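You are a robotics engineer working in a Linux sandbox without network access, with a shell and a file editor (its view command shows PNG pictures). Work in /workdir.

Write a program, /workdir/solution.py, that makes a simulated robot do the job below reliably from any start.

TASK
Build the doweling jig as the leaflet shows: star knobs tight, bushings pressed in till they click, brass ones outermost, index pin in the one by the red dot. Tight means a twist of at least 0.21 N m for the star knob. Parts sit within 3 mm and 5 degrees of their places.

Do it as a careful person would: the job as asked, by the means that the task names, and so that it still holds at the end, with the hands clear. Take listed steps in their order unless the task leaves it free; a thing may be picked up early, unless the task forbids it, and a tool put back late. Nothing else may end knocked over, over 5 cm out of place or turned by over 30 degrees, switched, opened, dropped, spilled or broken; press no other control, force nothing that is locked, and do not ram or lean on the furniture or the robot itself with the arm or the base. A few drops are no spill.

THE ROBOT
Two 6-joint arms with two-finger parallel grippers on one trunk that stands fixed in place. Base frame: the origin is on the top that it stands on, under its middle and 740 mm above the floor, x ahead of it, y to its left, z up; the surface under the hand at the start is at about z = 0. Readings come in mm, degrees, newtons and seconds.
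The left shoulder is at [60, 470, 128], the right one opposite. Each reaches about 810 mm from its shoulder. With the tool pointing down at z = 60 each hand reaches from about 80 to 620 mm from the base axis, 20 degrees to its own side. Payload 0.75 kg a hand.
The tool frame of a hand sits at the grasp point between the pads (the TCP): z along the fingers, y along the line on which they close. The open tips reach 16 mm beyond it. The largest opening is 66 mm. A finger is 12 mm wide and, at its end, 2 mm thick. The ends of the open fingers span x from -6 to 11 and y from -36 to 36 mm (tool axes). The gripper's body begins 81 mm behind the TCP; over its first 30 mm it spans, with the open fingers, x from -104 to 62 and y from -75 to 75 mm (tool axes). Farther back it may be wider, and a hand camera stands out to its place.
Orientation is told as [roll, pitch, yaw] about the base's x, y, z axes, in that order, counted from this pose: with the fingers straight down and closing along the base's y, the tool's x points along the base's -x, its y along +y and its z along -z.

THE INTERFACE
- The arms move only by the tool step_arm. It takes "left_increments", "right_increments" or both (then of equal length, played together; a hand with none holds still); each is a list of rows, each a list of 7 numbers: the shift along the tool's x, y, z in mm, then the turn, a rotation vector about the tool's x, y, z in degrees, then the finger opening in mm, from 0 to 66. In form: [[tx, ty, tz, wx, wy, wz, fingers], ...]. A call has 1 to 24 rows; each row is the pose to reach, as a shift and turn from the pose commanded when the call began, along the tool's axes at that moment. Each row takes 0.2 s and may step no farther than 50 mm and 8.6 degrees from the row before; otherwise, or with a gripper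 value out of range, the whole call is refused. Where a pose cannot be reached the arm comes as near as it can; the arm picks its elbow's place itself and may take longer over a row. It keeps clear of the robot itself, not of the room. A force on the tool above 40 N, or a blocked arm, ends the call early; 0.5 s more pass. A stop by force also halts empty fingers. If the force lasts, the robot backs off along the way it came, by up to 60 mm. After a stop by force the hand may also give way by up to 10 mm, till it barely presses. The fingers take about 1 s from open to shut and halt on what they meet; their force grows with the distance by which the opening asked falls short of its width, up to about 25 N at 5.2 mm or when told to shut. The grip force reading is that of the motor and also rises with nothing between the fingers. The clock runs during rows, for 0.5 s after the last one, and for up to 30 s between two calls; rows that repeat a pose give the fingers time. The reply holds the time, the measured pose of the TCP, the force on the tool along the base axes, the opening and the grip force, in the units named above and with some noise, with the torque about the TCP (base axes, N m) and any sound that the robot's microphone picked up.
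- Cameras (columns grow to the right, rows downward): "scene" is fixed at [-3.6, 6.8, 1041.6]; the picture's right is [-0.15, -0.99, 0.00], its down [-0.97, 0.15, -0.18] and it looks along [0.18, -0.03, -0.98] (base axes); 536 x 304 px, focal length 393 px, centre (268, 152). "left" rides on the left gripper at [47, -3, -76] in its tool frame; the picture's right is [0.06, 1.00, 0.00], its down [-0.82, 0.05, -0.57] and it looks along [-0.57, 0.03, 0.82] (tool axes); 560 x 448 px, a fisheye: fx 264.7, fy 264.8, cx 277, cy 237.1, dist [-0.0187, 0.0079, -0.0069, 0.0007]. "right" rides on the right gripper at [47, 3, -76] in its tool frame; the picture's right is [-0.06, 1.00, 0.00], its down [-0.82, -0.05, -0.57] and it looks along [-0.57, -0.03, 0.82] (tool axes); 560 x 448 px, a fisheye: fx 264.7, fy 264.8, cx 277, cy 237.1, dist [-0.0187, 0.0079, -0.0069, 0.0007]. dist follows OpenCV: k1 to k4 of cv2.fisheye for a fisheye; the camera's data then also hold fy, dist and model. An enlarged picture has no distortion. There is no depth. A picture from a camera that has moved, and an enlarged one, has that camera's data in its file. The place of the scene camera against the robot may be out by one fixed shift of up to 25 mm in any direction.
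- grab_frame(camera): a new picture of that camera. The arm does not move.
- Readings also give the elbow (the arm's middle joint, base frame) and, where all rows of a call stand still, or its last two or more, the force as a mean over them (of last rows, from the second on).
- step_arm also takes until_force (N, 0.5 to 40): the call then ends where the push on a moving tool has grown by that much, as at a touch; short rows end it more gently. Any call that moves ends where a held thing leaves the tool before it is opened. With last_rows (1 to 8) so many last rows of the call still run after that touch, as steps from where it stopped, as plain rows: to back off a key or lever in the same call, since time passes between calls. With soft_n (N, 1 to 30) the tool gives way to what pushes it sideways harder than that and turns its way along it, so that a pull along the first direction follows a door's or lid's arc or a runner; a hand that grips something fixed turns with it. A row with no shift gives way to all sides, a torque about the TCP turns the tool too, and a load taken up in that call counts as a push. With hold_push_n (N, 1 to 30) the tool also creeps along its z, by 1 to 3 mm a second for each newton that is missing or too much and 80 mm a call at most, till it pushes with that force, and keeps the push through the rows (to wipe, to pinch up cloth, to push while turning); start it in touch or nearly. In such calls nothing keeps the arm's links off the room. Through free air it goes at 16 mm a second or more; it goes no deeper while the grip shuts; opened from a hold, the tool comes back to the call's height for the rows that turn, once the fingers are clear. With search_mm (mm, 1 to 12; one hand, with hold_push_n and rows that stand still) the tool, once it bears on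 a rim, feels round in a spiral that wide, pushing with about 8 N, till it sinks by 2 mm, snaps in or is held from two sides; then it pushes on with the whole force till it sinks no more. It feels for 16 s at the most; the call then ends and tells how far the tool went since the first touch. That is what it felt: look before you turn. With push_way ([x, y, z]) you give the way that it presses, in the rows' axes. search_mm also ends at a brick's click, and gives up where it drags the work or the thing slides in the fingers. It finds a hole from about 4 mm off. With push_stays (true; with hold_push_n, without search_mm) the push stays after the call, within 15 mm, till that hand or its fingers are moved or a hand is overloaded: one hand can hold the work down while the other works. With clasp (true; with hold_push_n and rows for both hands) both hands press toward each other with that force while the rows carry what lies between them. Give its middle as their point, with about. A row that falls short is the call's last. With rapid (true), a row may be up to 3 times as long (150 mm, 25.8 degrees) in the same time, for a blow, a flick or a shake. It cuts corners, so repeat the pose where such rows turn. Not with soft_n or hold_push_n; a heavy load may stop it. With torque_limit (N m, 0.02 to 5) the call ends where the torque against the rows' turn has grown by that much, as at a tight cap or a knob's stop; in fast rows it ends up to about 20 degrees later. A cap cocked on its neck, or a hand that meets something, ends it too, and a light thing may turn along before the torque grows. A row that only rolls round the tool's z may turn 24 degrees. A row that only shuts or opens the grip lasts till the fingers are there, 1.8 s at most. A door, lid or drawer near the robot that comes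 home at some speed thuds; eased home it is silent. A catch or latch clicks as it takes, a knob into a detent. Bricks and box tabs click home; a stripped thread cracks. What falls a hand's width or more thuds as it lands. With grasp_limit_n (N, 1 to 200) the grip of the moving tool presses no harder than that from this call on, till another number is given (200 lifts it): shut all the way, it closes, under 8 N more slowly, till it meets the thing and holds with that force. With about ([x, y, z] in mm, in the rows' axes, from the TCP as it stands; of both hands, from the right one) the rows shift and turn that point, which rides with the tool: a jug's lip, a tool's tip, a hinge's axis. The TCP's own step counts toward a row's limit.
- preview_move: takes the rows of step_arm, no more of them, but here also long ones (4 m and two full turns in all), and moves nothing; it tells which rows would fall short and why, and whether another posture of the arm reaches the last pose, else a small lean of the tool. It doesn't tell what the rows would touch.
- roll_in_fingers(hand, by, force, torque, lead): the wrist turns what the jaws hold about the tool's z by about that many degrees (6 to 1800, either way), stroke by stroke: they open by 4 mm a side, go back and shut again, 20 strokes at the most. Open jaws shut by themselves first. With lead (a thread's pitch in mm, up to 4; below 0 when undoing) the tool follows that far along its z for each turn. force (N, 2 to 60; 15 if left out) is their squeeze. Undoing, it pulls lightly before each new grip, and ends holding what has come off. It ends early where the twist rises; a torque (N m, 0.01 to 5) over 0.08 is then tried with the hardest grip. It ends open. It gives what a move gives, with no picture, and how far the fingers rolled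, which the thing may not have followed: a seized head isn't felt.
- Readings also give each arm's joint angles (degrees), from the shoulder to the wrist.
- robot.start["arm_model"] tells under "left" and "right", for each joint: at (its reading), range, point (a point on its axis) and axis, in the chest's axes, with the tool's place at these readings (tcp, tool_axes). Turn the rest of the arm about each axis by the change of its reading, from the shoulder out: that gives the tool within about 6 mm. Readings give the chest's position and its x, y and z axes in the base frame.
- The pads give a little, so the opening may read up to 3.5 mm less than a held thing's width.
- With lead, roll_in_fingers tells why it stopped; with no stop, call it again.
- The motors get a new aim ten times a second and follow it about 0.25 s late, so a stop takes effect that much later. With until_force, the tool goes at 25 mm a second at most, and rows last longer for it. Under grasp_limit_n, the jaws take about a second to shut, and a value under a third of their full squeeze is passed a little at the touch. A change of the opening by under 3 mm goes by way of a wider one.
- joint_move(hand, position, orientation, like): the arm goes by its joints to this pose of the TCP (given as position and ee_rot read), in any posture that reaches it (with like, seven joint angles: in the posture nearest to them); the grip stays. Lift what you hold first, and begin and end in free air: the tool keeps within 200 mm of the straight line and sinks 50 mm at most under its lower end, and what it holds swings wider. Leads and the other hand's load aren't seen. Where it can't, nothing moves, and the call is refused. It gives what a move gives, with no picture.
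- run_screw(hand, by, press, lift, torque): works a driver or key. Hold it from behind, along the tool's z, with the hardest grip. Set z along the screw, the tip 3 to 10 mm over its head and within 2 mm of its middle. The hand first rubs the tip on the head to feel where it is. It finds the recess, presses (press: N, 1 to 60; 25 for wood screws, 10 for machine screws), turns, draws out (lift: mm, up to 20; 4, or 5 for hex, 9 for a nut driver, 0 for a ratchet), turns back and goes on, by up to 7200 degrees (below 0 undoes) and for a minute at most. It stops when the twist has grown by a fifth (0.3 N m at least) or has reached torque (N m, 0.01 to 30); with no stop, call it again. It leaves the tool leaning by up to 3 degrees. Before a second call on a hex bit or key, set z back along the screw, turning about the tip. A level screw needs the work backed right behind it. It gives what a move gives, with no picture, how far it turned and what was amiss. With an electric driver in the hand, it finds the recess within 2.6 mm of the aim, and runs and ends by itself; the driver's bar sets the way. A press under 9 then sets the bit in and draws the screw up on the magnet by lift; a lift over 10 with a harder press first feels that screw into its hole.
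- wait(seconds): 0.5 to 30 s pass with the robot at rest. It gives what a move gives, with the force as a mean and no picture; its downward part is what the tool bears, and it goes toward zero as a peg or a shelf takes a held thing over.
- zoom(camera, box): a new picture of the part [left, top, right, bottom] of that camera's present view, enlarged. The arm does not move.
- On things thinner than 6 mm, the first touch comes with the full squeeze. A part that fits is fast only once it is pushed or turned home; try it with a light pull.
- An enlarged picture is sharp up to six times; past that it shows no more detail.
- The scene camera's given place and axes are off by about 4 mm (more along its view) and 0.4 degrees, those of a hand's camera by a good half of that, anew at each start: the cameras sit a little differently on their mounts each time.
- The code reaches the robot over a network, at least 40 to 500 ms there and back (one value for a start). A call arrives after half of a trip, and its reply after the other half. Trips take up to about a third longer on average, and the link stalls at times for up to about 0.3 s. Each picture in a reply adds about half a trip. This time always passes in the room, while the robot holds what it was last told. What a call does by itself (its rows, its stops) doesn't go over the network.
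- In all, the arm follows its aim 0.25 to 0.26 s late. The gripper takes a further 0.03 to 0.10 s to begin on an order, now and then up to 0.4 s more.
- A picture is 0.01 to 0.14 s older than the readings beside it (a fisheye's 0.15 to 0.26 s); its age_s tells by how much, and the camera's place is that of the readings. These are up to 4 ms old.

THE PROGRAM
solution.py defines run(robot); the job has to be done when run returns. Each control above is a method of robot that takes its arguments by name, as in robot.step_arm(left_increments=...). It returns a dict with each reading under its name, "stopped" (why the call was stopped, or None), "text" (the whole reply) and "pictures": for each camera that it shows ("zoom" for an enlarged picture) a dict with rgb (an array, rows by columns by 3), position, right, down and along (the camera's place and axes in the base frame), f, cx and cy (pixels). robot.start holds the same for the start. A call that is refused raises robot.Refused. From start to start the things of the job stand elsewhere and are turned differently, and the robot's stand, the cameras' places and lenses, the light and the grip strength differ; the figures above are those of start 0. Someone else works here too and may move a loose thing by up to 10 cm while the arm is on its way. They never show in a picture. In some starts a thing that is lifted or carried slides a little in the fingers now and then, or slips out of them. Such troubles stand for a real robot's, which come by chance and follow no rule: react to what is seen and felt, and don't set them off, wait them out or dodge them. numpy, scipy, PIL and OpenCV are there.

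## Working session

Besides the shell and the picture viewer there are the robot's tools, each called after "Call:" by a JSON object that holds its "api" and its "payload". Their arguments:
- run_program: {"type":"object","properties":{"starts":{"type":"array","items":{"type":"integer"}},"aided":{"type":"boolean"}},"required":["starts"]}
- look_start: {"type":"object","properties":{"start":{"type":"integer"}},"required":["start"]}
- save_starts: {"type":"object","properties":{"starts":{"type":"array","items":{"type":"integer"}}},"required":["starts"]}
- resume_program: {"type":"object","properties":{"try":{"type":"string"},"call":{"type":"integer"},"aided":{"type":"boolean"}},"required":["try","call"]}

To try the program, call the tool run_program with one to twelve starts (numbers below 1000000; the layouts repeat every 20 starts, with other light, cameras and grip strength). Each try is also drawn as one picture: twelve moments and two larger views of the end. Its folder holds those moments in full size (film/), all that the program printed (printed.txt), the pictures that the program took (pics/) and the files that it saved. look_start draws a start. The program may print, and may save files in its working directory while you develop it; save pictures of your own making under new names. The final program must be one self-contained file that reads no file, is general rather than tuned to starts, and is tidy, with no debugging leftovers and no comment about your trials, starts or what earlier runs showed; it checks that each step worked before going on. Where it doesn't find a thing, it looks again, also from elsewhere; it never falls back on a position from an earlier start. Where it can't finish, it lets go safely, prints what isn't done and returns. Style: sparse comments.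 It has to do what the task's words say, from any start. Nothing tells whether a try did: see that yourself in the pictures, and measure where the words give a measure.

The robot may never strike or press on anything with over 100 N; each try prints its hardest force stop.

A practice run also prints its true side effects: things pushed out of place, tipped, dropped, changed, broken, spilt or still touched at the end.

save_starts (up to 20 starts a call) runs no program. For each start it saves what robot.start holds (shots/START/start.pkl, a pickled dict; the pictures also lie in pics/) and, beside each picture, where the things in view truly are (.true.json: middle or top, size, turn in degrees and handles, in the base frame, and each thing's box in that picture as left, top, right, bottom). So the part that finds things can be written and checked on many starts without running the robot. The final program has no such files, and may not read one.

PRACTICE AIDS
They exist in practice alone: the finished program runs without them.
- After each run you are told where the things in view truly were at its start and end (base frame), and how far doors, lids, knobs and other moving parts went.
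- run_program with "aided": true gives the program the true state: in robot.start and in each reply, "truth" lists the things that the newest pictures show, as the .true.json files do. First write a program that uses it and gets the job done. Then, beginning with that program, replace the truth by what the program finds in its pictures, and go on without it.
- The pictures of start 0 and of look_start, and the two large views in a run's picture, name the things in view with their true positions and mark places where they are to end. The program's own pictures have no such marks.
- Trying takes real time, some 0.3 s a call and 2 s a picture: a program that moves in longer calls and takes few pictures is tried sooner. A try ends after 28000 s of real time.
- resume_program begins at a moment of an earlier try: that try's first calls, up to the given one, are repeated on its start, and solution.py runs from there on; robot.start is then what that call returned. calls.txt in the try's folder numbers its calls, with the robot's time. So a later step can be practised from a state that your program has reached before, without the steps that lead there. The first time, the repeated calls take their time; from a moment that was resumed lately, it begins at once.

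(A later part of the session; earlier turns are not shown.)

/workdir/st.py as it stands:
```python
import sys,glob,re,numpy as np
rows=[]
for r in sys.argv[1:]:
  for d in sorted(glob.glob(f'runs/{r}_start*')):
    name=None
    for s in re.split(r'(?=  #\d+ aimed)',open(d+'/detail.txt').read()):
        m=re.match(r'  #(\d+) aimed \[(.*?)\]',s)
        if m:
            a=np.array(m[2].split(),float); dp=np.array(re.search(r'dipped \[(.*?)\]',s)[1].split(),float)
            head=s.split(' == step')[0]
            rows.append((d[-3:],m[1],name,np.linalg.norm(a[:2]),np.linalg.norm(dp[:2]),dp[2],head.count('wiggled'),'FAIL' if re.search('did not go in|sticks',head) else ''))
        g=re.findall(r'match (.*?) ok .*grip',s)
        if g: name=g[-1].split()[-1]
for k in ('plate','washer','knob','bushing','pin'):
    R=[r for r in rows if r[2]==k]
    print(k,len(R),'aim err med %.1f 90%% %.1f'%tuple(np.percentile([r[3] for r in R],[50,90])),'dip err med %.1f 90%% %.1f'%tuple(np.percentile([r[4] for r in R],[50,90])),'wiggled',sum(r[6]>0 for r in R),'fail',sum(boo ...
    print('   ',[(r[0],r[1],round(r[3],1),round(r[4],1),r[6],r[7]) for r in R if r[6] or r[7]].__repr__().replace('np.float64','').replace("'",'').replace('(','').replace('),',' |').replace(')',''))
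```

Call:
{"api": "run_program", "payload": {"starts": [206,207,208,209,210,211,212,213]}}

```text
start 206: the program ran to its end; ended at 794 s after 395 calls; force stops 0; side effects: none; picture: runs/038_start206/film.png
truly, at the start (base frame, mm): beech jig fence middle [344.0, -104.0, 26.0], turned -81.0 degrees; drilled jig plate middle [206.0, 289.0, 12.0], turned -18.0 degrees; index pin middle [347.0, -276.0, 24.0], turned 69.0 degrees; thick washer middle [190.0, 155.0, 24.0], turned -90.0 degrees; thick washer middle [190.0, 105.0, 24.0], turned -90.0 degrees; brass drill bushing middle [287.0, -337.0, 35.0], turned -87.0 degrees; steel drill bushing middle [235.0, -339.0, 35.0], turned -87.0 degrees; steel drill bushing middle [243.0, -489.0, 35.0], turned -87.0 degrees; steel drill bushing middle [290.0, -387.0, 35.0], turned -87.0 degrees; steel drill bushing middle [240.0, -439.0, 35.0], turned -87.0 degrees; brass drill bushing middle [238.0, -389.0, 35.0], turned -87.0 degrees; star knob middle [48.0, -179.0, 12.0], turned 96.0 degrees; star knob middle [101.0, -347.0, 12.0], turned 28.0 degrees; small primed panel middle [340.0, 600.0, 78.0], turned -90.0 degrees; small primed panel middle [270.0, 600.0, 78.0], turned -90.0 degrees; bushing block middle [265.0, -413.0, 18.0], turned -87.0 degrees
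truly, at the end (base frame, mm): beech jig fence middle [212.0, -41.0, 26.0], turned -161.0 degrees; drilled jig plate middle [215.0, -51.0, 36.0], turned 19.0 degrees; index pin middle [145.0, -92.0, 44.0], turned 156.0 degrees; thick washer middle [110.0, -77.0, 44.0], turned -107.0 degrees; thick washer middle [313.0, -5.0, 44.0], turned -79.0 degrees; brass drill bushing middle [145.0, -93.0, 41.0], turned -98.0 degrees; steel drill bushing middle [206.0, -72.0, 41.0], turned -37.0 degrees; steel drill bushing middle [175.0, -82.0, 41.0], turned 7.0 degrees; steel drill bushing middle [266.0, -51.0, 41.0], turned -44.0 degrees; steel drill bushing middle [236.0, -61.0, 41.0], turned -51.0 degrees; brass drill bushing middle [296.0, -40.0, 41.0], turned -53.0 degrees; star knob middle [110.0, -77.0, 58.0], turned -145.0 degrees; star knob middle [313.0, -5.0, 58.0], turned -89.0 degrees; bushing block middle [265.0, -412.0, 18.0], turned -87.0 degrees; small primed panel middle [270.0, 600.0, 78.0], turned -90.0 degrees; small primed panel middle [340.0, 600.0, 78.0], turned -90.0 degrees
#394 The jig is built.
#395 sim 794 s real 1250 s cpu 47 s

start 207: the program ran to its end; ended at 893 s after 412 calls; force stops 0; side effects: none; picture: runs/038_start207/film.png
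truly, at the start (base frame, mm): beech jig fence middle [132.0, -13.0, 26.0], turned -84.0 degrees; drilled jig plate middle [416.0, 400.0, 6.0], turned 70.0 degrees; index pin middle [415.0, -256.0, 24.0], turned -116.0 degrees; thick washer middle [190.0, 305.0, 24.0], turned -90.0 degrees; thick washer middle [190.0, 255.0, 24.0], turned -90.0 degrees; brass drill bushing middle [296.0, -185.0, 35.0], turned -90.0 degrees; steel drill bushing middle [244.0, -185.0, 35.0], turned -90.0 degrees; steel drill bushing middle [244.0, -335.0, 35.0], turned -90.0 degrees; steel drill bushing middle [296.0, -235.0, 35.0], turned -90.0 degrees; steel drill bushing middle [244.0, -285.0, 35.0], turned -90.0 degrees; brass drill bushing middle [244.0, -235.0, 35.0], turned -90.0 degrees; star knob middle [150.0, -199.0, 12.0], turned -127.0 degrees; star knob middle [5.0, -241.0, 12.0], turned 137.0 degrees; bushing block middle [270.0, -260.0, 18.0], turned -90.0 degrees; small primed panel middle [340.0, 750.0, 78.0], turned -90.0 degrees; small primed panel middle [270.0, 750.0, 78.0], turned -90.0 degrees
truly, at the end (base frame, mm): beech jig fence middle [202.0, -37.0, 26.0], turned -151.0 degrees; drilled jig plate middle [207.0, -47.0, 36.0], turned 29.0 degrees; index pin middle [146.0, -100.0, 44.0], turned 17.0 degrees; thick washer middle [107.0, -89.0, 44.0], turned 168.0 degrees; thick washer middle [296.0, 15.0, 44.0], turned -89.0 degrees; brass drill bushing middle [146.0, -100.0, 41.0], turned -126.0 degrees; steel drill bushing middle [173.0, -84.0, 41.0], turned -85.0 degrees; steel drill bushing middle [201.0, -69.0, 41.0], turned -38.0 degrees; steel drill bushing middle [257.0, -38.0, 41.0], turned -90.0 degrees; steel drill bushing middle [229.0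, -53.0, 41.0], turned -61.0 degrees; brass drill bushing middle [285.0, -22.0, 41.0], turned -101.0 degrees; star knob middle [296.0, 15.0, 58.0], turned 93.0 degrees; star knob middle [107.0, -90.0, 58.0], turned -164.0 degrees; bushing block middle [271.0, -260.0, 18.0], turned -90.0 degrees; small primed panel middle [340.0, 750.0, 78.0], turned -90.0 degrees; small primed panel middle [270.0, 750.0, 78.0], turned -90.0 degrees
#411 The jig is built.
#412 sim 893 s real 1327 s cpu 50 s

start 208: the program ran to its end; ended at 803 s after 391 calls; force stops 0; side effects: none; picture: runs/038_start208/film.png
truly, at the start (base frame, mm): beech jig fence middle [351.0, -80.0, 26.0], turned 81.0 degrees; drilled jig plate middle [164.0, 208.0, 11.0], turned 163.0 degrees; index pin middle [381.0, -414.0, 29.0], turned -84.0 degrees; thick washer middle [240.0, 105.0, 24.0], turned -90.0 degrees; thick washer middle [240.0, 55.0, 24.0], turned -90.0 degrees; brass drill bushing middle [371.0, -315.0, 35.0], turned -84.0 degrees; steel drill bushing middle [319.0, -320.0, 35.0], turned -84.0 degrees; steel drill bushing middle [334.0, -470.0, 35.0], turned -84.0 degrees; steel drill bushing middle [376.0, -365.0, 35.0], turned -84.0 degrees; steel drill bushing middle [329.0, -420.0, 35.0], turned -84.0 degrees; brass drill bushing middle [324.0, -370.0, 35.0], turned -84.0 degrees; star knob middle [225.0, -254.0, 12.0], turned -7.0 degrees; star knob middle [204.0, -509.0, 12.0], turned -55.0 degrees; small primed panel middle [390.0, 550.0, 78.0], turned -90.0 degrees; small primed panel middle [320.0, 550.0, 78.0], turned -90.0 degrees; bushing block middle [353.0, -392.0, 18.0], turned -84.0 degrees
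truly, at the end (base frame, mm): beech jig fence middle [221.0, -47.0, 26.0], turned 21.0 degrees; drilled jig plate middle [225.0, -57.0, 36.0], turned 21.0 degrees; index pin middle [156.0, -101.0, 44.0], turned 33.0 degrees; thick washer middle [120.0, -85.0, 44.0], turned -107.0 degrees; thick washer middle [322.0, -9.0, 44.0], turned -91.0 degrees; brass drill bushing middle [156.0, -101.0, 41.0], turned 14.0 degrees; steel drill bushing middle [246.0, -67.0, 41.0], turned -49.0 degrees; steel drill bushing middle [186.0, -90.0, 41.0], turned -24.0 degrees; steel drill bushing middle [276.0, -56.0, 41.0], turned -44.0 degrees; steel drill bushing middle [216.0, -78.0, 41.0], turned -24.0 degrees; brass drill bushing middle [305.0, -44.0, 41.0], turned -44.0 degrees; star knob middle [322.0, -9.0, 58.0], turned -148.0 degrees; star knob middle [120.0, -85.0, 58.0], turned -61.0 degrees; small primed panel middle [320.0, 550.0, 78.0], turned -90.0 degrees; bushing block middle [353.0, -393.0, 18.0], turned -84.0 degrees; small primed panel middle [390.0, 550.0, 78.0], turned -90.0 degrees
#390 The jig is built.
#391 sim 803 s real 1249 s cpu 46 s

start 209: the program ran to its end; ended at 896 s after 420 calls; force stops 0; side effects: none; picture: runs/038_start209/film.png
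truly, at the start (base frame, mm): beech jig fence middle [309.0, -6.0, 26.0], turned 117.0 degrees; drilled jig plate middle [311.0, 420.0, 12.0], turned -11.0 degrees; index pin middle [398.0, -273.0, 29.0], turned -86.0 degrees; thick washer middle [190.0, 305.0, 24.0], turned -90.0 degrees; thick washer middle [190.0, 255.0, 24.0], turned -90.0 degrees; brass drill bushing middle [391.0, -173.0, 35.0], turned -86.0 degrees; steel drill bushing middle [340.0, -177.0, 35.0], turned -86.0 degrees; steel drill bushing middle [350.0, -327.0, 35.0], turned -86.0 degrees; steel drill bushing middle [395.0, -223.0, 35.0], turned -86.0 degrees; steel drill bushing middle [347.0, -277.0, 35.0], turned -86.0 degrees; brass drill bushing middle [343.0, -227.0, 35.0], turned -86.0 degrees; star knob middle [181.0, -64.0, 12.0], turned -101.0 degrees; star knob middle [84.0, -204.0, 12.0], turned 21.0 degrees; bushing block middle [371.0, -250.0, 18.0], turned -86.0 degrees; leaflet middle [518.0, 97.0, 133.0], turned -89.0 degrees
truly, at the end (base frame, mm): beech jig fence middle [227.0, 16.0, 26.0], turned 161.0 degrees; drilled jig plate middle [223.0, 6.0, 36.0], turned -18.0 degrees; index pin middle [142.0, 16.0, 44.0], turned -37.0 degrees; thick washer middle [125.0, 51.0, 44.0], turned -122.0 degrees; thick washer middle [329.0, -17.0, 44.0], turned -152.0 degrees; brass drill bushing middle [142.0, 16.0, 41.0], turned -93.0 degrees; steel drill bushing middle [233.0, -15.0, 41.0], turned -63.0 degrees; steel drill bushing middle [172.0, 5.0, 41.0], turned -37.0 degrees; steel drill bushing middle [264.0, -25.0, 41.0], turned -45.0 degrees; steel drill bushing middle [203.0, -5.0, 41.0], turned -45.0 degrees; brass drill bushing middle [294.0, -35.0, 41.0], turned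 -59.0 degrees; star knob middle [124.0, 51.0, 58.0], turned 174.0 degrees; star knob middle [329.0, -18.0, 58.0], turned -149.0 degrees; bushing block middle [371.0, -250.0, 18.0], turned -86.0 degrees; small primed panel middle [339.0, 750.0, 78.0], turned -90.0 degrees; small primed panel middle [270.0, 750.0, 78.0], turned -90.0 degrees
#201 Trying again: the star knob missed its stud.
#225 Trying again: the fingers have lost the star knob.
#234 Trying again: the star knob lies otherwise than it seemed.
#419 The jig is built.
#420 sim 896 s real 1308 s cpu 50 s

start 210: the program ran to its end; ended at 845 s after 431 calls; force stops 0; side effects: none; picture: runs/038_start210/film.png
truly, at the start (base frame, mm): beech jig fence middle [323.0, 127.0, 26.0], turned -89.0 degrees; drilled jig plate middle [211.0, 274.0, 16.0], turned -90.0 degrees; index pin middle [414.0, -318.0, 24.0], turned 146.0 degrees; thick washer middle [140.0, 255.0, 24.0], turned -90.0 degrees; thick washer middle [140.0, 205.0, 24.0], turned -90.0 degrees; brass drill bushing middle [234.0, -152.0, 35.0], turned -63.0 degrees; steel drill bushing middle [188.0, -176.0, 35.0], turned -63.0 degrees; steel drill bushing middle [256.0, -309.0, 35.0], turned -63.0 degrees; steel drill bushing middle [257.0, -196.0, 35.0], turned -63.0 degrees; steel drill bushing middle [234.0, -265.0, 35.0], turned -63.0 degrees; brass drill bushing middle [211.0, -220.0, 35.0], turned -63.0 degrees; star knob middle [54.0, -155.0, 12.0], turned -175.0 degrees; star knob middle [96.0, -251.0, 12.0], turned -13.0 degrees; leaflet middle [475.0, 102.0, 133.0], turned -92.0 degrees; bushing block middle [245.0, -230.0, 18.0], turned -63.0 degrees
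truly, at the end (base frame, mm): beech jig fence middle [209.0, -47.0, 26.0], turned -162.0 degrees; drilled jig plate middle [212.0, -57.0, 36.0], turned 18.0 degrees; index pin middle [141.0, -97.0, 44.0], turned -121.0 degrees; thick washer middle [107.0, -80.0, 44.0], turned -110.0 degrees; thick washer middle [311.0, -13.0, 44.0], turned -93.0 degrees; brass drill bushing middle [141.0, -97.0, 41.0], turned 12.0 degrees; steel drill bushing middle [202.0, -77.0, 41.0], turned -72.0 degrees; steel drill bushing middle [233.0, -67.0, 41.0], turned -52.0 degrees; steel drill bushing middle [263.0, -58.0, 41.0], turned -47.0 degrees; steel drill bushing middle [172.0, -87.0, 41.0], turned -44.0 degrees; brass drill bushing middle [294.0, -48.0, 41.0], turned -48.0 degrees; star knob middle [106.0, -80.0, 58.0], turned -98.0 degrees; star knob middle [312.0, -13.0, 58.0], turned -89.0 degrees; bushing block middle [245.0, -231.0, 18.0], turned -63.0 degrees; small primed panel middle [290.0, 700.0, 78.0], turned -90.0 degrees; small primed panel middle [220.0, 700.0, 78.0], turned -90.0 degrees
#430 The jig is built.
#431 sim 845 s real 1290 s cpu 51 s

start 211: the program ran to its end; ended at 724 s after 383 calls; force stops 0; side effects: none; picture: runs/038_start211/film.png
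truly, at the start (base frame, mm): beech jig fence middle [298.0, 149.0, 26.0], turned -179.0 degrees; drilled jig plate middle [319.0, 325.0, 16.0], turned -89.0 degrees; index pin middle [410.0, -149.0, 24.0], turned 26.0 degrees; thick washer middle [240.0, 305.0, 24.0], turned -90.0 degrees; thick washer middle [240.0, 255.0, 24.0], turned -90.0 degrees; brass drill bushing middle [342.0, -158.0, 35.0], turned -87.0 degrees; steel drill bushing middle [291.0, -161.0, 35.0], turned -87.0 degrees; steel drill bushing middle [299.0, -311.0, 35.0], turned -87.0 degrees; steel drill bushing middle [345.0, -208.0, 35.0], turned -87.0 degrees; steel drill bushing middle [296.0, -261.0, 35.0], turned -87.0 degrees; brass drill bushing middle [293.0, -211.0, 35.0], turned -87.0 degrees; star knob middle [185.0, -51.0, 12.0], turned -146.0 degrees; star knob middle [122.0, -125.0, 12.0], turned 168.0 degrees; bushing block middle [320.0, -235.0, 18.0], turned -87.0 degrees; leaflet middle [583.0, 134.0, 133.0], turned -80.0 degrees
truly, at the end (base frame, mm): beech jig fence middle [248.0, 34.0, 26.0], turned 160.0 degrees; drilled jig plate middle [245.0, 23.0, 36.0], turned -20.0 degrees; index pin middle [164.0, 34.0, 44.0], turned 74.0 degrees; thick washer middle [147.0, 70.0, 44.0], turned -125.0 degrees; thick washer middle [350.0, -3.0, 44.0], turned -95.0 degrees; brass drill bushing middle [164.0, 34.0, 41.0], turned -50.0 degrees; steel drill bushing middle [254.0, 2.0, 41.0], turned -64.0 degrees; steel drill bushing middle [194.0, 23.0, 41.0], turned -41.0 degrees; steel drill bushing middle [284.0, -9.0, 41.0], turned -65.0 degrees; steel drill bushing middle [224.0, 13.0, 41.0], turned -65.0 degrees; brass drill bushing middle [315.0, -20.0, 41.0], turned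 -80.0 degrees; star knob middle [350.0, -3.0, 58.0], turned 90.0 degrees; star knob middle [147.0, 70.0, 58.0], turned 52.0 degrees; bushing block middle [320.0, -233.0, 18.0], turned -87.0 degrees; leaflet middle [583.0, 134.0, 133.0], turned -80.0 degrees
#382 The jig is built.
#383 sim 724 s real 1152 s cpu 50 s

start 212: the program ran to its end; ended at 799 s after 380 calls; force stops 0; side effects: none; picture: runs/038_start212/film.png
truly, at the start (base frame, mm): beech jig fence middle [246.0, 57.0, 26.0], turned -87.0 degrees; drilled jig plate middle [357.0, 307.0, 16.0], turned -86.0 degrees; index pin middle [407.0, -295.0, 24.0], turned 108.0 degrees; thick washer middle [240.0, 305.0, 24.0], turned -90.0 degrees; thick washer middle [240.0, 255.0, 24.0], turned -90.0 degrees; brass drill bushing middle [323.0, -181.0, 35.0], turned -81.0 degrees; steel drill bushing middle [272.0, -189.0, 35.0], turned -81.0 degrees; steel drill bushing middle [294.0, -337.0, 35.0], turned -81.0 degrees; steel drill bushing middle [331.0, -231.0, 35.0], turned -81.0 degrees; steel drill bushing middle [286.0, -288.0, 35.0], turned -81.0 degrees; brass drill bushing middle [279.0, -239.0, 35.0], turned -81.0 degrees; star knob middle [202.0, -248.0, 12.0], turned 129.0 degrees; star knob middle [127.0, -293.0, 12.0], turned 125.0 degrees; leaflet middle [578.0, 45.0, 133.0], turned -101.0 degrees; bushing block middle [308.0, -259.0, 18.0], turned -81.0 degrees
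truly, at the end (base frame, mm): beech jig fence middle [246.0, -45.0, 26.0], turned -162.0 degrees; drilled jig plate middle [250.0, -55.0, 36.0], turned 18.0 degrees; index pin middle [179.0, -95.0, 44.0], turned -154.0 degrees; thick washer middle [144.0, -79.0, 44.0], turned -130.0 degrees; thick washer middle [349.0, -11.0, 44.0], turned -79.0 degrees; brass drill bushing middle [179.0, -95.0, 41.0], turned -11.0 degrees; steel drill bushing middle [270.0, -65.0, 41.0], turned -72.0 degrees; steel drill bushing middle [209.0, -85.0, 41.0], turned -46.0 degrees; steel drill bushing middle [301.0, -55.0, 41.0], turned -52.0 degrees; steel drill bushing middle [240.0, -75.0, 41.0], turned -53.0 degrees; brass drill bushing middle [331.0, -45.0, 41.0], turned -72.0 degrees; star knob middle [349.0, -11.0, 58.0], turned 31.0 degrees; star knob middle [144.0, -78.0, 58.0], turned 55.0 degrees; bushing block middle [308.0, -259.0, 18.0], turned -81.0 degrees
#379 The jig is built.
#380 sim 799 s real 1248 s cpu 54 s

start 213: the program ran to its end; ended at 838 s after 434 calls; force stops 0; side effects: none; picture: runs/038_start213/film.png
truly, at the start (base frame, mm): beech jig fence middle [145.0, -3.0, 26.0], turned -99.0 degrees; drilled jig plate middle [254.0, 282.0, 16.0], turned 73.0 degrees; index pin middle [301.0, -276.0, 29.0], turned -98.0 degrees; thick washer middle [140.0, 205.0, 24.0], turned -90.0 degrees; thick washer middle [140.0, 155.0, 24.0], turned -90.0 degrees; brass drill bushing middle [314.0, -177.0, 35.0], turned -98.0 degrees; steel drill bushing middle [263.0, -170.0, 35.0], turned -98.0 degrees; steel drill bushing middle [243.0, -319.0, 35.0], turned -98.0 degrees; steel drill bushing middle [307.0, -227.0, 35.0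], turned -98.0 degrees; steel drill bushing middle [249.0, -269.0, 35.0], turned -98.0 degrees; brass drill bushing middle [256.0, -220.0, 35.0], turned -98.0 degrees; star knob middle [64.0, -197.0, 12.0], turned -82.0 degrees; star knob middle [172.0, -236.0, 12.0], turned -6.0 degrees; leaflet middle [473.0, 25.0, 133.0], turned -85.0 degrees; bushing block middle [278.0, -248.0, 18.0], turned -98.0 degrees
truly, at the end (base frame, mm): beech jig fence middle [212.0, -48.0, 26.0], turned -160.0 degrees; drilled jig plate middle [216.0, -58.0, 36.0], turned 20.0 degrees; index pin middle [146.0, -101.0, 44.0], turned -11.0 degrees; thick washer middle [110.0, -85.0, 44.0], turned -114.0 degrees; thick washer middle [313.0, -10.0, 44.0], turned -94.0 degrees; brass drill bushing middle [146.0, -101.0, 41.0], turned -33.0 degrees; steel drill bushing middle [176.0, -90.0, 41.0], turned -75.0 degrees; steel drill bushing middle [236.0, -68.0, 41.0], turned -70.0 degrees; steel drill bushing middle [266.0, -57.0, 41.0], turned -70.0 degrees; steel drill bushing middle [206.0, -79.0, 41.0], turned -93.0 degrees; brass drill bushing middle [297.0, -46.0, 41.0], turned -96.0 degrees; star knob middle [110.0, -85.0, 58.0], turned -93.0 degrees; star knob middle [313.0, -11.0, 58.0], turned -148.0 degrees; bushing block middle [279.0, -247.0, 18.0], turned -98.0 degrees; small primed panel middle [290.0, 650.0, 78.0], turned -90.0 degrees; small primed panel middle [220.0, 650.0, 78.0], turned -90.0 degrees
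#208 Trying again: the star knob is not where it was.
#433 The jig is built.
#434 sim 838 s real 1314 s cpu 55 s
```

```bash
cd /workdir; python st.py runs/038_* 2>&1 | head -60; grep -h -E "overlook cost|cross room|fell short" runs/038_*/detail.txt | head -30; grep -h -c "click 1" runs/038_*/detail.txt; grep -h "tight after" runs/038_*/detail.txt
```

```text
Traceback (most recent call last):
  File "/workdir/st.py", line 16, in <module>
    print(k,len(R),'aim err med %.1f 90%% %.1f'%tuple(np.percentile([r[3] for r in R],[50,90])),'dip err med %.1f 90%% %.1f'%tuple(np.percentile([r[4] for r in R],[50,90])),'wiggled',sum(r[6]>0 for r in R),'fail',sum(bool(r[7]) for r in R))
                                                      ~~~~~~~~~~~~~^^^^^^^^^^^^^^^^^^^^^^^^^^^
IndexError: index -1 is out of bounds for axis 0 with size 0
6
6
6
6
6
6
6
6
   tight after 1719
   tight after 1715
   tight after 1719
   tight after 1722
   tight after 1716
   tight after 1708
   tight after 1716
   tight after 1743
   tight after 1717
   tight after 1717
   tight after 1715
   tight after 1716
   tight after 1713
   tight after 1710
   tight after 1717
   tight after 1711
```

View /workdir/runs/038_start209/film.png

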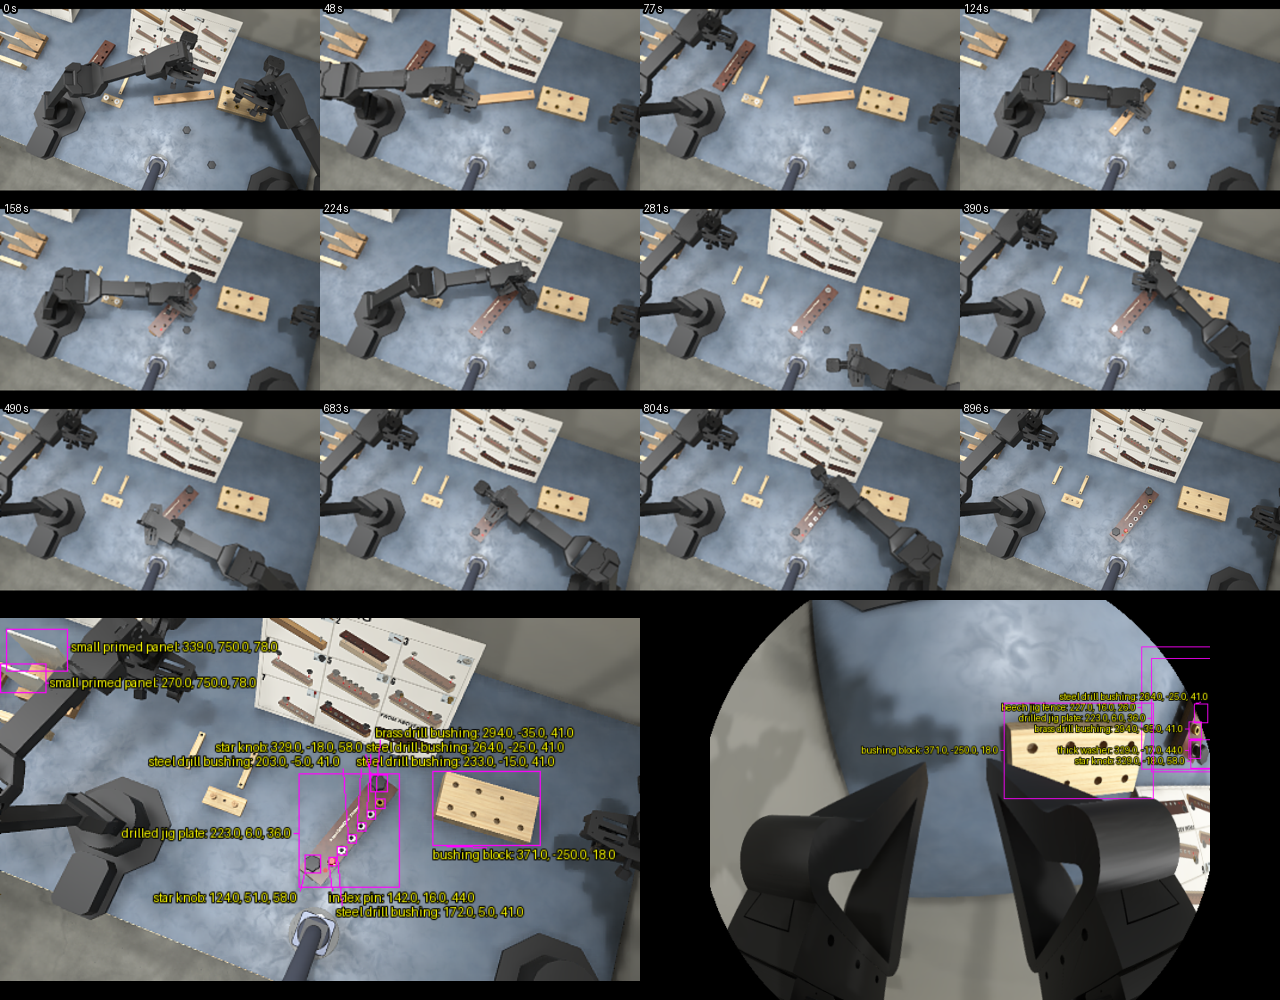

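```bash
cd /workdir; grep -n -E "Trying" runs/038_start209/detail.txt; awk 'NR>=1' runs/038_start209/detail.txt | grep -n "" | sed -n '/missed its stud/,+75p' | cut -c1-170 | head -110; cat st.py
```

```text
164:Trying again: the star knob missed its stud.
177:Trying again: the fingers have lost the star knob.
180:Trying again: the star knob lies otherwise than it seemed.
164:Trying again: the star knob missed its stud.
165:  #205 match plate ok  q0.45 n317 s11 b31 / q0.81 n328 s1 b58 [-0.   2.5  0.2]
166:  #207 match star knob ok  q0.89 n243 s5 b71 [ 0.1  0.  -0. ] grip [-1.   0.1 -1. ] tilt 1.1
167:  #207 match plate ok  q0.56 n182 s5 b20 [-0.4  0.2  0. ]
168:  #210 aimed [-0.1  0.9  5.5] [ 0.3 -0.1 -0.2] F [1.2 8.3 2.2] w 28.6
169:  #211 dipped [ 0.2 -0.1  0.2] [ 0.  -0.6 -0.2] F [ -1.9 -12.7   6.8] w 28.6
170:  #212 match star knob ok  q0.85 n255 s2 b74 / q0.85 n255 s0 b74 [-0.  -0.1 -0.1] grip [-1.1  0.1 -0.9] tilt 0.8
171:   pull 5.8 rose 0.83 stayed 0.59
172:   pull 5.8 rose 0.83 stayed 0.50
173:   stroke 315 [138.6  65.4  73.1] twist 0.07 [ -2.2 -15.8   2.5]
174:   regrip [138.4  63.   70.5] rise 1.2 28.6 idle 0.01 [-0.9 -4.6  0.4]
175:   stroke 613 [139.3  63.1  71. ] twist 0.02 [ 0.1 -8.3  0.3]
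176:   regrip [139.4  64.9  73.2] rise 2.3 23.6 idle 0.03 [ 0.1 -3.6  0.2]
177:Trying again: the fingers have lost the star knob.
178:  #233 match plate ok  q0.46 n178 s11 b28 / q0.85 n160 s9 b48 [-10.3  -7.   -0.4]
179:  #234 match star knob ok  q0.39 n197 s5 b33 / q0.76 n193 s6 b53 [ 0.3 -0.7 -0.4]
180:Trying again: the star knob lies otherwise than it seemed.
181:  #239 match plate ok  q0.93 n258 s2 b72 [-0.8 -0.8  0. ]
182:  #240 match star knob ok  q0.71 n256 s13 b76 / q0.70 n256 s12 b75 [0.4 0.2 1. ]
183:   stroke 767 [127.8  54.1  70.7] twist 0.05 [1.3 5.6 0.3]
184:   regrip [128.1  52.4  72.3] rise 2.1 29.3 idle 0.03 [0.9 7.5 0.8]
185:   stroke 946 [126.3  53.1  71.7] twist 0.04 [1.1 1.7 0.6]
186:   regrip [126.5  53.5  73.1] rise 0.4 29.3 idle 0.0 [-1.5 -3.6 -0.6]
187:   stroke 1125 [128.3  53.5  72.8] twist 0.05 [ 2.1 10.5  0.6]
188:   regrip [128.3  53.4  74.2] rise -1.3 29.3 idle 0.02 [-0.1 -7.  -0.3]
189:   stroke 1305 [125.9  54.2  73.7] twist 0.06 [ 0.3  5.6 -0.2]
190:   regrip [126.5  53.3  73.1] rise -2.8 29.3 idle 0.02 [0.6 8.8 1. ]
191:   stroke 1485 [128.3  52.9  72.8] twist 0.06 [0.9 2.5 0.3]
192:   regrip [128.6  52.6  72.9] rise -2.6 29.3 idle 0.01 [0.1 6.7 2.3]
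193:   stroke 1638 [125.7  53.2  72.6] twist 0.04 [-0.5 -4.2 -0.3]
194:   stroke 1665 [126.7  53.9  72.5] twist 0.01 [ 0.5  1.4 15.9]
195:   regrip [127.2  53.4  72.7] rise -2.6 28.8 idle 0.02 [ 0.  -5.4  1.6]
196:  #266 step_arm STOP: stopped in row 14 (right hand): the torque grew by the amount asked; the commanded pose is now the measured one
197:   stroke 1730 [128.4  52.6  72.3] twist 0.15 [ -1.7 -13.5  -3.9]
198:   step 0.16 [ 0.7  2.6 21.9] [128.1  52.2  72.2]
199:   step 0.21 [ 0.2  2.9 21.1] [128.1  52.3  72.2]
200:   step 0.23 [ -1.1 -14.2  18.3] [128.1  52.3  72.2]
201:   step 0.29 [ 1.8  9.3 24.8] [128.1  52.5  72.2]
202:   step 0.30 [ 0.9  0.6 22.4] [128.1  52.5  72.2]
203:   step 0.37 [ 0.7  6.  26.8] [128.1  52.6  72.2]
204:   tight after 1743
205:  #277 match plate ok  q0.84 n105 s2 b38 / q0.84 n105 s1 b38 [-0.2 -1.   0.6]
206: == step 7 fit_bushing call 277 t 625
207:  #279 match bushing block ok  q0.97 n175 s2 b29 [-0.5  0.1 -0.6]
208:  #280 match steel bushing ok  q0.90 n231 s0 b96 [ 0.2  0.1 -0.2]
209:  #286 match steel bushing ok  q0.71 n302 s0 b72 / q0.71 n302 s0 b72 [-0.4  0.1 -0.3] grip [4.2 0.  9.2] tilt 0.5
210:  #288 match plate ok  q0.94 n297 s3 b77 [-0.3  0.3  0.3]
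211:  #290 match steel bushing ok  q0.88 n212 s1 b67 [-0.  -0.1  0.2] grip [4.3 0.1 9. ] tilt 0.3
212:  #290 match plate ok  q0.95 n200 s8 b28 [ 0.2 -0.2  0. ]
213:  #291 aimed [0.4 0.3 5.2] [-0.  -0.4  0.1] F [ 0.6  1.7 -0.2] w 15.1
214:  #292 dipped [ 0.1 -0.4 -3.6] [0.  0.4 0. ] F [-1.5 -4.6  0.9] w 15.1
215:  #293 push 0 [0.5 0.1 3. ] [ 0.1 -0.2  0.1] F [ 2.7 11.3  1.5] w 14.9
216:  #294 step_arm: heard: snap
217:  #294 push 6 [ 0.1 -0.1  1.1] [ 0.1 -0.1  0.3] F [ 0.1 -3.7 12.8] w 14.9
218:   click 1
219: == step 8 fit_bushing call 296 t 662
220:  #298 match bushing block ok  q0.92 n132 s2 b21 [-0.1  0.2 -0.7]
221:  #299 match steel bushing ok  q0.92 n286 s1 b121 [ 0.  -0.1  0.4]
222:  #306 match steel bushing ok  q0.80 n333 s0 b104 / q0.80 n332 s0 b103 [0.  0.4 0.2] grip [ 2.5 -0.   8.9] tilt 0.9
223:  #308 match plate ok  q0.93 n279 s1 b69 [-0.   0.2  0.2]
224:  #310 match steel bushing ok  q0.90 n227 s1 b85 [-0.  -0.   0.2] grip [2.6 0.  8.7] tilt 1.0
225:  #310 match plate ok  q0.96 n186 s2 b21 [-0.2 -0.1  0.1]
226:  #310 aimed [0.5 0.6 6.4] [-0.1 -0.8  0.2] F [1.1 2.9 4.3] w 15.8
227:  #311 dipped [ 0.7 -0.4 -1.8] [-0.3  0.   0.2] F [0.9 1.3 4.3] w 15.8
228:  #312 wiggled [-0.9 -3.3 -7.3] [-0.6  0.9  0.2] F [3.1 5.9 3.5] w 15.8
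229:  #313 push 0 [-0.4 -2.3  1.9] [-0.2  0.4  0.2] F [2.  6.9 2. ] w 15.8
230:  #314 step_arm: heard: snap
231:  #314 push 6 [-0.5 -2.6  0.8] [-0.1  0.4  0.2] F [ -4.6 -10.4   9.8] w 15.8
232:   click 1
233: == step 9 fit_bushing call 316 t 701
234:  #318 match bushing block ok  q0.96 n136 s1 b20 [-0.2  0.2  0.1]
235:  #319 match steel bushing ok  q0.87 n236 s1 b93 / q0.87 n236 s1 b93 [ 0.3  0.3 -0.3]
236:  #325 match steel bushing ok  q0.73 n292 s2 b69 / q0.73 n292 s0 b68 [-0.6 -0.1 -0.6] grip [4.3 0.  9.1] tilt 1.4
237:  #327 match plate ok  q0.88 n264 s5 b58 [-0.6 -1.7  0.3]
238:  #329 match steel bushing ok  q0.89 n207 s2 b66 [-0.1 -0.1  0.3] grip [4.4 0.1 8.8] tilt 1.2
239:  #329 match plate ok  q0.98 n170 s4 b19 [-0.3 -0.4  0.1]
import sys,glob,re,numpy as np
rows=[]
for r in sys.argv[1:]:
  for d in sorted(glob.glob(f'runs/{r}_start*')):
    name=None
    for s in re.split(r'(?=  #\d+ aimed)',open(d+'/detail.txt').read()):
        m=re.match(r'  #(\d+) aimed \[(.*?)\]',s)
        if m:
            a=np.array(m[2].split(),float); dp=np.array(re.search(r'dipped \[(.*?)\]',s)[1].split(),float)
            head=s.split(' == step')[0]
            rows.append((d[-3:],m[1],name,np.linalg.norm(a[:2]),np.linalg.norm(dp[:2]),dp[2],head.count('wiggled'),'FAIL' if re.search('did not go in|sticks',head) else ''))
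        g=re.findall(r'match (.*?) ok .*grip',s)
        if g: name=g[-1].split()[-1]
for k in ('plate','washer','knob','bushing','pin'):
    R=[r for r in rows if r[2]==k]
    print(k,len(R),'aim err med %.1f 90%% %.1f'%tuple(np.percentile([r[3] for r in R],[50,90])),'dip err med %.1f 90%% %.1f'%tuple(np.percentile([r[4] for r in R],[50,90])),'wiggled',sum(r[6]>0 for r in R),'fail',sum(bool(r[7]) for r in R))
    print('   ',[(r[0],r[1],round(r[3],1),round(r[4],1),r[6],r[7]) for r in R if r[6] or r[7]].__repr__().replace('np.float64','').replace("'",'').replace('(','').replace('),',' |').replace(')',''))
```

```bash
cd /workdir; cat src/a_geom.py src/b_shapes.py
```

```text
"""Builds the doweling jig: plate, washers, star knobs, bushings, index pin."""
from contextlib import suppress
from dataclasses import dataclass
from itertools import pairwise, product

import cv2
import numpy as np
from scipy import ndimage
from scipy.spatial.transform import Rotation

UP = np.array([0.0, 0.0, 1.0])
TOOL_DOWN = np.diag([-1.0, 1.0, -1.0])
DEG = np.pi / 180


# ---------------------------------------------------------------- poses

def pose(p=(0, 0, 0), R=None):
    T = np.eye(4)
    T[:3, 3] = p
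    if R is not None:
        T[:3, :3] = R
    return T


def inv(T):
    return pose(-T[:3, :3].T @ T[:3, 3], T[:3, :3].T)


def apply(T, X):
    return np.asarray(X, float) @ T[:3, :3].T + T[:3, 3]


def turn(v):
    return cv2.Rodrigues(np.asarray(v, float))[0]


def turn_of(R):
    return Rotation.from_matrix(R).as_rotvec()


def yawed(deg):
    return turn([0, 0, deg * DEG])


def yaw_of(T):
    return np.arctan2(T[1, 0], T[0, 0]) / DEG


def tilt_of(T):
    return np.arccos(np.clip(T[2, 2], -1, 1)) / DEG


def flat(x, y, z, yaw=0.0):
    return pose([x, y, z], yawed(yaw))


def raised(T, mm):
    return pose([0, 0, mm]) @ T


def nudge(d):
    return pose(d[:3], turn(d[3:]))


def gap(A, B):
    """The shift and turn that lead from A to B, in A's axes."""
    D = inv(A) @ B
    return np.r_[D[:3, 3], turn_of(D[:3, :3])]


def wrap(deg, period=360):
    return (deg + period / 2) % period - period / 2


def unit(v):
    v = np.asarray(v, float)
    return v / np.maximum(np.linalg.norm(v, axis=-1, keepdims=True), 1e-12)


def skew(v):
    return np.array([[0, -v[2], v[1]], [v[2], 0, -v[0]], [-v[1], v[0], 0.0]])


def align(a, b):
    """The least turn that takes direction a to direction b."""
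    axis = np.cross(unit(a), unit(b))
    return turn(unit(axis) * np.arctan2(np.linalg.norm(axis), unit(a) @ unit(b)))


def apart(A, B):
    return np.linalg.norm((A - B)[:2, 3])


def differ(A, B, mm, deg):
    shift, angle = np.linalg.norm(gap(A, B).reshape(2, 3), axis=1)
    return shift > mm or angle > deg * DEG


def lack(value, least):
    return np.maximum(least - np.asarray(value), 0)


def ball(p, r):
    return np.asarray(p) + r * np.vstack([np.eye(3), -np.eye(3)])


# ---------------------------------------------------------------- shapes

class Shape:
    """Edges to look for and solids that hide them or stand in the way, in a part's own frame."""

    def __init__(self):
        self.lines, self.loops, self.barrels = [], [], []
        self.boxes, self.drums = [], []

    def solid(self, lo, hi, at=np.eye(4)):
        self.boxes.append((np.array(lo, float), np.array(hi, float), inv(at)))
        return self

    def box(self, lx, ly, z0, z1):
        corners = [(-lx / 2, -ly / 2), (lx / 2, -ly / 2), (lx / 2, ly / 2), (-lx / 2, ly / 2)]
        for a, b in zip(corners, corners[1:] + corners[:1]):
            self.lines += [((*a, z1), (*b, z1)), ((*a, z0), (*b, z0)), ((*a, z0), (*a, z1))]
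        return self.solid((*corners[0], z0), (*corners[2], z1))

    def drum(self, x, y, r, z0, z1):
        self.drums.append((np.array([x, y], float), r, z0, z1))
        return self

    def rim(self, x, y, z, r, lobes=0.0, smooth=False):
        """A level ring; a smooth one shows only where it is the outline."""
        self.loops.append((np.array([x, y, z], float), r, lobes, smooth))
        return self

    def lathe(self, x, y, profile, smooth=()):
        """A turned part, given as (radius, height) from its foot up."""
        for r, z in profile:
            self.rim(x, y, z, r, smooth=z in smooth)
        for (r0, z0), (r1, z1) in zip(profile, profile[1:]):
            if z1 > z0:
                self.drum(x, y, min(r0, r1), z0, z1)
            if r0 == r1:
                self.barrels.append((np.array([x, y], float), r0, z0, z1))
        return self

    def edges(self, eye, step):
        """Points and tangents about `step` mm apart, as seen from `eye`."""
        lines = list(self.lines)
        for c, r, z0, z1 in self.barrels:
            d = eye[:2] - c
            if np.linalg.norm(d) > r > step / 5:
                half = np.arccos(r / np.linalg.norm(d))
                for a in np.arctan2(d[1], d[0]) + np.array([-half, half]):
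                    p = c + r * np.array([np.cos(a), np.sin(a)])
                    lines.append(((*p, z0), (*p, z1)))
        X, T = [np.zeros((0, 3))], [np.zeros((0, 3))]
        for a, b in lines:
            a, b = np.array(a, float), np.array(b, float)
            n = max(1, int(np.linalg.norm(b - a) / step))
            X.append(a + (np.arange(n)[:, None] + 0.5) / n * (b - a))
            T.append(np.tile(unit(b - a), (n, 1)))
        for c, r, lobes, smooth in self.loops:
            a = np.linspace(0, 2 * np.pi, max(int(14 * min(r / step, 1)), int(2 * np.pi * r / step)), endpoint=False)
            a = a[:len(a) * (len(a) > 5)]
            if smooth:
                a = a[np.c_[np.cos(a), np.sin(a)] @ (eye - c)[:2] < r]
            out, along = np.c_[np.cos(a), np.sin(a), 0 * a], np.c_[-np.sin(a), np.cos(a), 0 * a]
            radius = (r + lobes * np.cos(6 * a))[:, None]
            X.append(c + radius * out)
            T.append(unit(radius * along - (6 * lobes * np.sin(6 * a))[:, None] * out))
        return np.vstack(X), np.vstack(T)

    def cloud(self):
        """Points that mark out the shape."""
        rims = [c + r * yawed(a)[0] for c, r, _, _ in self.loops for a in range(0, 360, 60 if r > 7 else 120)]
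        feet = [(*c, z0) for c, _, z0, _ in self.drums]
        edges = [p for a, b in self.lines for p in np.linspace(a, b, int(np.linalg.norm(np.subtract(a, b)) / 22) + 1)]
        return np.array(rims + feet + edges)

    def hides(self, eye, X, slack=0.15):
        """Which of the points X lie behind this shape's solids."""
        d = X - eye + 1e-9
        hidden = np.zeros(len(X), bool)
        for lo, hi, T in self.boxes:
            t0, t1 = ((side - apply(T, eye)) / (d @ T[:3, :3].T) for side in (lo + slack, hi - slack))
            enter, leave = np.minimum(t0, t1).max(1), np.maximum(t0, t1).min(1)
            hidden |= (enter < leave) & (enter < 1) & (leave > 0)
        for c, r, z0, z1 in self.drums:
            o = eye[:2] - c
            a, b = (d[:, :2] ** 2).sum(1), d[:, :2] @ o
            root = np.sqrt(np.maximum(b * b - a * (o @ o - (r - slack) ** 2), 0))
            t0, t1 = (z0 + slack - eye[2]) / d[:, 2], (z1 - slack - eye[2]) / d[:, 2]
            enter = np.maximum((-b - root) / a, np.minimum(t0, t1))
            leave = np.minimum((-b + root) / a, np.maximum(t0, t1))
            hidden |= (enter < leave) & (enter < 1) & (leave > 0)
        return hidden

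    def distance(self, X):
        """How far the points X lie outside the solids."""
        beyond = [np.maximum(lo - apply(T, X), apply(T, X) - hi) for lo, hi, T in self.boxes]
        beyond += [np.stack([np.linalg.norm(X[..., :2] - c, axis=-1) - r,
                             np.maximum(z0 - X[..., 2], X[..., 2] - z1)], -1) for c, r, z0, z1 in self.drums]
        return np.min([np.linalg.norm(np.maximum(b, 0), axis=-1) + np.minimum(b.max(-1), 0) for b in beyond], 0)


class Group:
    """Several shapes, each at its pose, seen as one."""

    def __init__(self, members):
        self.members = members

    def edges(self, eye, step):
        found = [(T, *shape.edges(apply(inv(T), eye), step)) for shape, T in self.members]
        return np.vstack([apply(T, X) for T, X, _ in found]), np.vstack([along @ T[:3, :3].T for T, _, along in found])

    def hides(self, eye, X, slack=0.15):
        return np.any([shape.hides(apply(inv(T), eye), apply(inv(T), X), slack) for shape, T in self.members], 0)


# A part's frame sits in the middle of its top face (the fence's: of its wood).
FENCE_H, STUD_H, STUD_X = 30.0, 22.5, 108.0
PLATE_H, STUD_Y, SEAT_Y, DOT_X = 12.0, 11.0, -16.5, -100.0
STEEL_X, BRASS_X = (-16.0, 16.0, -48.0, 48.0), (80.0, -80.0)
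HEAD_H, PIN_HEAD_H, PIN_STANDS, PITCH = 9.0, 18.0, 16.7, 1.25
STAND_H, PEGS_X, PEG_H = 10.0, (-25.0, 25.0), 16.0
POCKETS = list(product((-75.0, -25.0, 25.0, 75.0), (-26.0, 26.0)))
TIP_Z, TIP_X, OPEN = 16.0, (9.1, -0.9), 66.0


@dataclass(eq=False)
class Kind:
    """A sort of part. It looks the same every `period` degrees (0: round), is gripped `depth` below its top,
    give or take `give`, has to be drawn `draw` out of its store and meets its seat `entry` above its final place,
    with the fingers at most `lean` off its axis. Once fallen, it may lie at `tilts` or stick in a thing,
    standing out by `stows`, and counts as found where a share `plain` of its edges shows."""
    name: str
    shape: Shape
    height: float
    period: float = 0.0
    width: float = 0.0
    depth: float = 0.0
    draw: float = 8.0
    entry: float = 0.0
    offset: float = 3.5
    sunk: float = 0.0
    lean: float = 45.0
    give: float = np.inf
    tilts: tuple = ()
    stows: tuple = ()
    plain: float = 0.7

    @property
    def opening(self):
        return min(1.3 * self.width + 6, OPEN)

    @property
    def big(self):
        return self.period >= 180

    def clearance(self, grip):
        """How far above its seat the part has to stay for the fingertips to keep off what lies below."""
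        tips = apply(inv(grip), [(x, 0, TIP_Z) for x in TIP_X])
        return lack(tips[:, 2].min() + self.height - self.sunk, 1.5)

    def grip(self, lean):
        """The part's pose between fingers that lean by so many degrees against its axis."""
        pad = min(self.depth / 2, 4)
        return pose([self.offset, 0, TIP_Z - pad], turn([0, lean * DEG, 0]) @ TOOL_DOWN) @ pose([0, 0, self.depth - pad])

    def suits(self, grip):
        """Whether the part can be set in when it lies so between the fingers."""
        off = grip[:3, 3] - self.grip(0)[:3, 3]
        if self.lean == 0 and np.linalg.norm(off[:2]) > 3:
            return False
        return 180 - tilt_of(grip) < self.lean + 4 and abs(off[2]) < self.give

    @property
    def mark(self):
        """The point at which it shows most."""
        return np.array([0, 0, -min(self.height, PIN_HEAD_H) / 2])

    def standing(self, top=None):
        return [flat(0, 0, top or self.height, deg) for deg in range(0, self.period or 1, 20)]

    def lying(self):
        """Its poses on the ground when it has toppled, with its mark over the origin."""
        poses = []
        for tilt, deg in product(self.tilts, range(0, 360, 24)):
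            R = yawed(deg) @ turn([0, tilt * DEG, 0]) @ yawed(self.period / 2)
            poses.append(pose([*(-R @ self.mark)[:2], -(self.shape.cloud() @ R[2]).min()], R))
        return poses


def fence_shape():
    shape = Shape().box(259.8, 35.8, 1 - FENCE_H, 0)
    for x in (-STUD_X, STUD_X):
        shape.lathe(x, 0, [(3.95, 0), (3.95, STUD_H - 1), (3.05, STUD_H)])
    return shape


def plate_shape():
    shape = Shape().box(260, 58, -PLATE_H, 0).rim(DOT_X, SEAT_Y, 0, 5)
    for x in (-STUD_X, STUD_X):
        shape.rim(x, STUD_Y, 0, 4.3)
    for x in STEEL_X + BRASS_X:
        shape.rim(x, SEAT_Y, 0, 6.1)
    return shape


def knob_shape():
    shape = Shape().rim(0, 0, 0, 14.22, 1.08).rim(0, 0, -1.5, 15.92, 1.17, True).rim(0, 0, -11.4, 15.92, 1.17)
    return shape.drum(0, 0, 14.7, -11.4, -1.5).drum(0, 0, 13.2, -11.4, 0).drum(0, 0, 9, -24, -11.4)


def bushing_shape():
    profile = [(5.3, -21), (6, -20), (6, -HEAD_H), (8.5, -HEAD_H), (8.5, -0.8), (7.7, 0)]
    return Shape().lathe(0, 0, profile).rim(0, 0, 0, 5.0)


def pin_shape():
    profile = [(2.9, -47), (3.95, -46.2), (3.95, -PIN_HEAD_H), (7.5, 1 - PIN_HEAD_H), (7.5, -2.1), (6, 0)]
    return Shape().lathe(0, 0, profile, smooth=[-2.1])


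def washer_shape():
    return Shape().lathe(0, 0, [(12.1, -3.7), (12.1, -0.4), (11.7, 0)], smooth=[-0.4]).rim(0, 0, 0, 4.4)


def stand_shape():
    shape = Shape().box(90, 40, -STAND_H, 0)
    for x in PEGS_X:
        shape.drum(x, 0, 4, 0, PEG_H - 5)
    return shape


FENCE = Kind("fence", fence_shape(), FENCE_H, 180, width=36, depth=20, give=10)
PLATE = Kind("plate", plate_shape(), PLATE_H, 360, width=58, depth=14, draw=25, entry=STUD_H, give=8.5)
WASHER = Kind("washer", washer_shape(), 4, width=24, depth=5, entry=STUD_H - PLATE_H, tilts=(30,), stows=(PEG_H,))
KNOB = Kind("star knob", knob_shape(), 24, 60, width=30, depth=16, entry=STUD_H - PLATE_H - 4, offset=0, lean=0,
            give=4.5, tilts=(62, 90), stows=(33,), plain=0.58)
BUSHING = Kind("bushing", bushing_shape(), 21, width=17, depth=7, draw=17, entry=PLATE_H, sunk=PLATE_H, lean=20,
               tilts=(90,), stows=(HEAD_H,))
PIN = Kind("index pin", pin_shape(), 47, width=15, depth=13, draw=36, entry=47 - PIN_STANDS, tilts=(90,),
           stows=(PIN_STANDS, PIN_STANDS + HEAD_H), plain=0.45)
BLOCK = Kind("bushing block", Shape().box(200, 100, -35.5, 0), 36, 180)
STAND = Kind("washer stand", stand_shape(), STAND_H, 180)

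# The leaflet leans back from its frame, which sits in the middle of its front edge.
SLOPE = pose(R=turn([0, 22 * DEG, 0]))
LEAFLET = Shape().solid((0, -210, 0), (60, 210, 286), SLOPE).solid((110, -210, 0), (193, 210, 120))
POLE = Shape().drum(0, 0, 48, 0, 55).drum(-4, 0, 36, 0, 115).solid((-90, -20, 110), (10, 20, 420))
ARM_BASE = Shape().drum(0, 0, 108, 0, 22).drum(0, 0, 68, 0, 150).solid((-200, -60, 0), (0, 60, 60))


def finger_lines(opening, side):
    """The outline of a fingertip as its own hand's camera sees it: flank, end, inner edge."""
    y = side * opening / 2
    front, back = np.array([TIP_X[0], y, TIP_Z]), np.array([TIP_X[1], y, TIP_Z])
    heel = front + [0, side * 1.9, 0]
    flank, inner = np.array([0.197, side * 0.444, -1]), np.array([-0.349, side * 0.097, -1])
    return [(heel + 22 * flank, heel + 1.5 * flank), (front - [0.7, 0, 0], back + [0.7, 0, 0]),
            (back + 1.5 * inner, back + 35 * inner)]


def finger_shape(opening):
    shape = Shape()
    shape.lines = finger_lines(opening, -1) + finger_lines(opening, 1)
    return shape


def behind_fingers(eye, X, opening):
    """Which points, in the tool's frame, the fingers cover."""
    rays = unit(X - eye)
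    hidden = np.zeros(len(X), bool)
    for side in (-1, 1):
        inside = np.array([3, side * (opening / 2 + 3), 0]) - eye
        normals = [unit(np.cross(a - eye, b - eye)) for a, b in finger_lines(opening, side)]
        flank, end, inner = (rays @ normal * np.sign(inside @ normal) > -0.006 for normal in normals)
        hidden |= (flank | (rays @ [-0.82, 0, -0.57] > 0.02)) & end & inner
    return hidden


def hand_cloud(opening):
    """Points on the fingers and on the gripper's body, in the tool's frame."""
    fingers = [(x, side * y, TIP_Z - s) for s in (0, 6, 13, 22, 34, 50, 70) for side in (-1, 1)
               for x in np.linspace(TIP_X[1] - 0.35 * min(s, 50), TIP_X[0] + 0.2 * s, 3)
               for y in (opening / 2, opening / 2 + 2 + 0.45 * min(s, 60))]
    body = [(x, y, z) for x in np.linspace(-104, 62, 8) for y in np.linspace(-75, 75, 7) for z in (-81, -125)
            if x in (-104, 62) or abs(y) == 75]
    wrist = [(x, y, z) for x in (-45, 45) for y in (-45, 45) for z in (-170, -220)]
    return np.array(fingers + body + wrist + [(60, 0, -70)])
```

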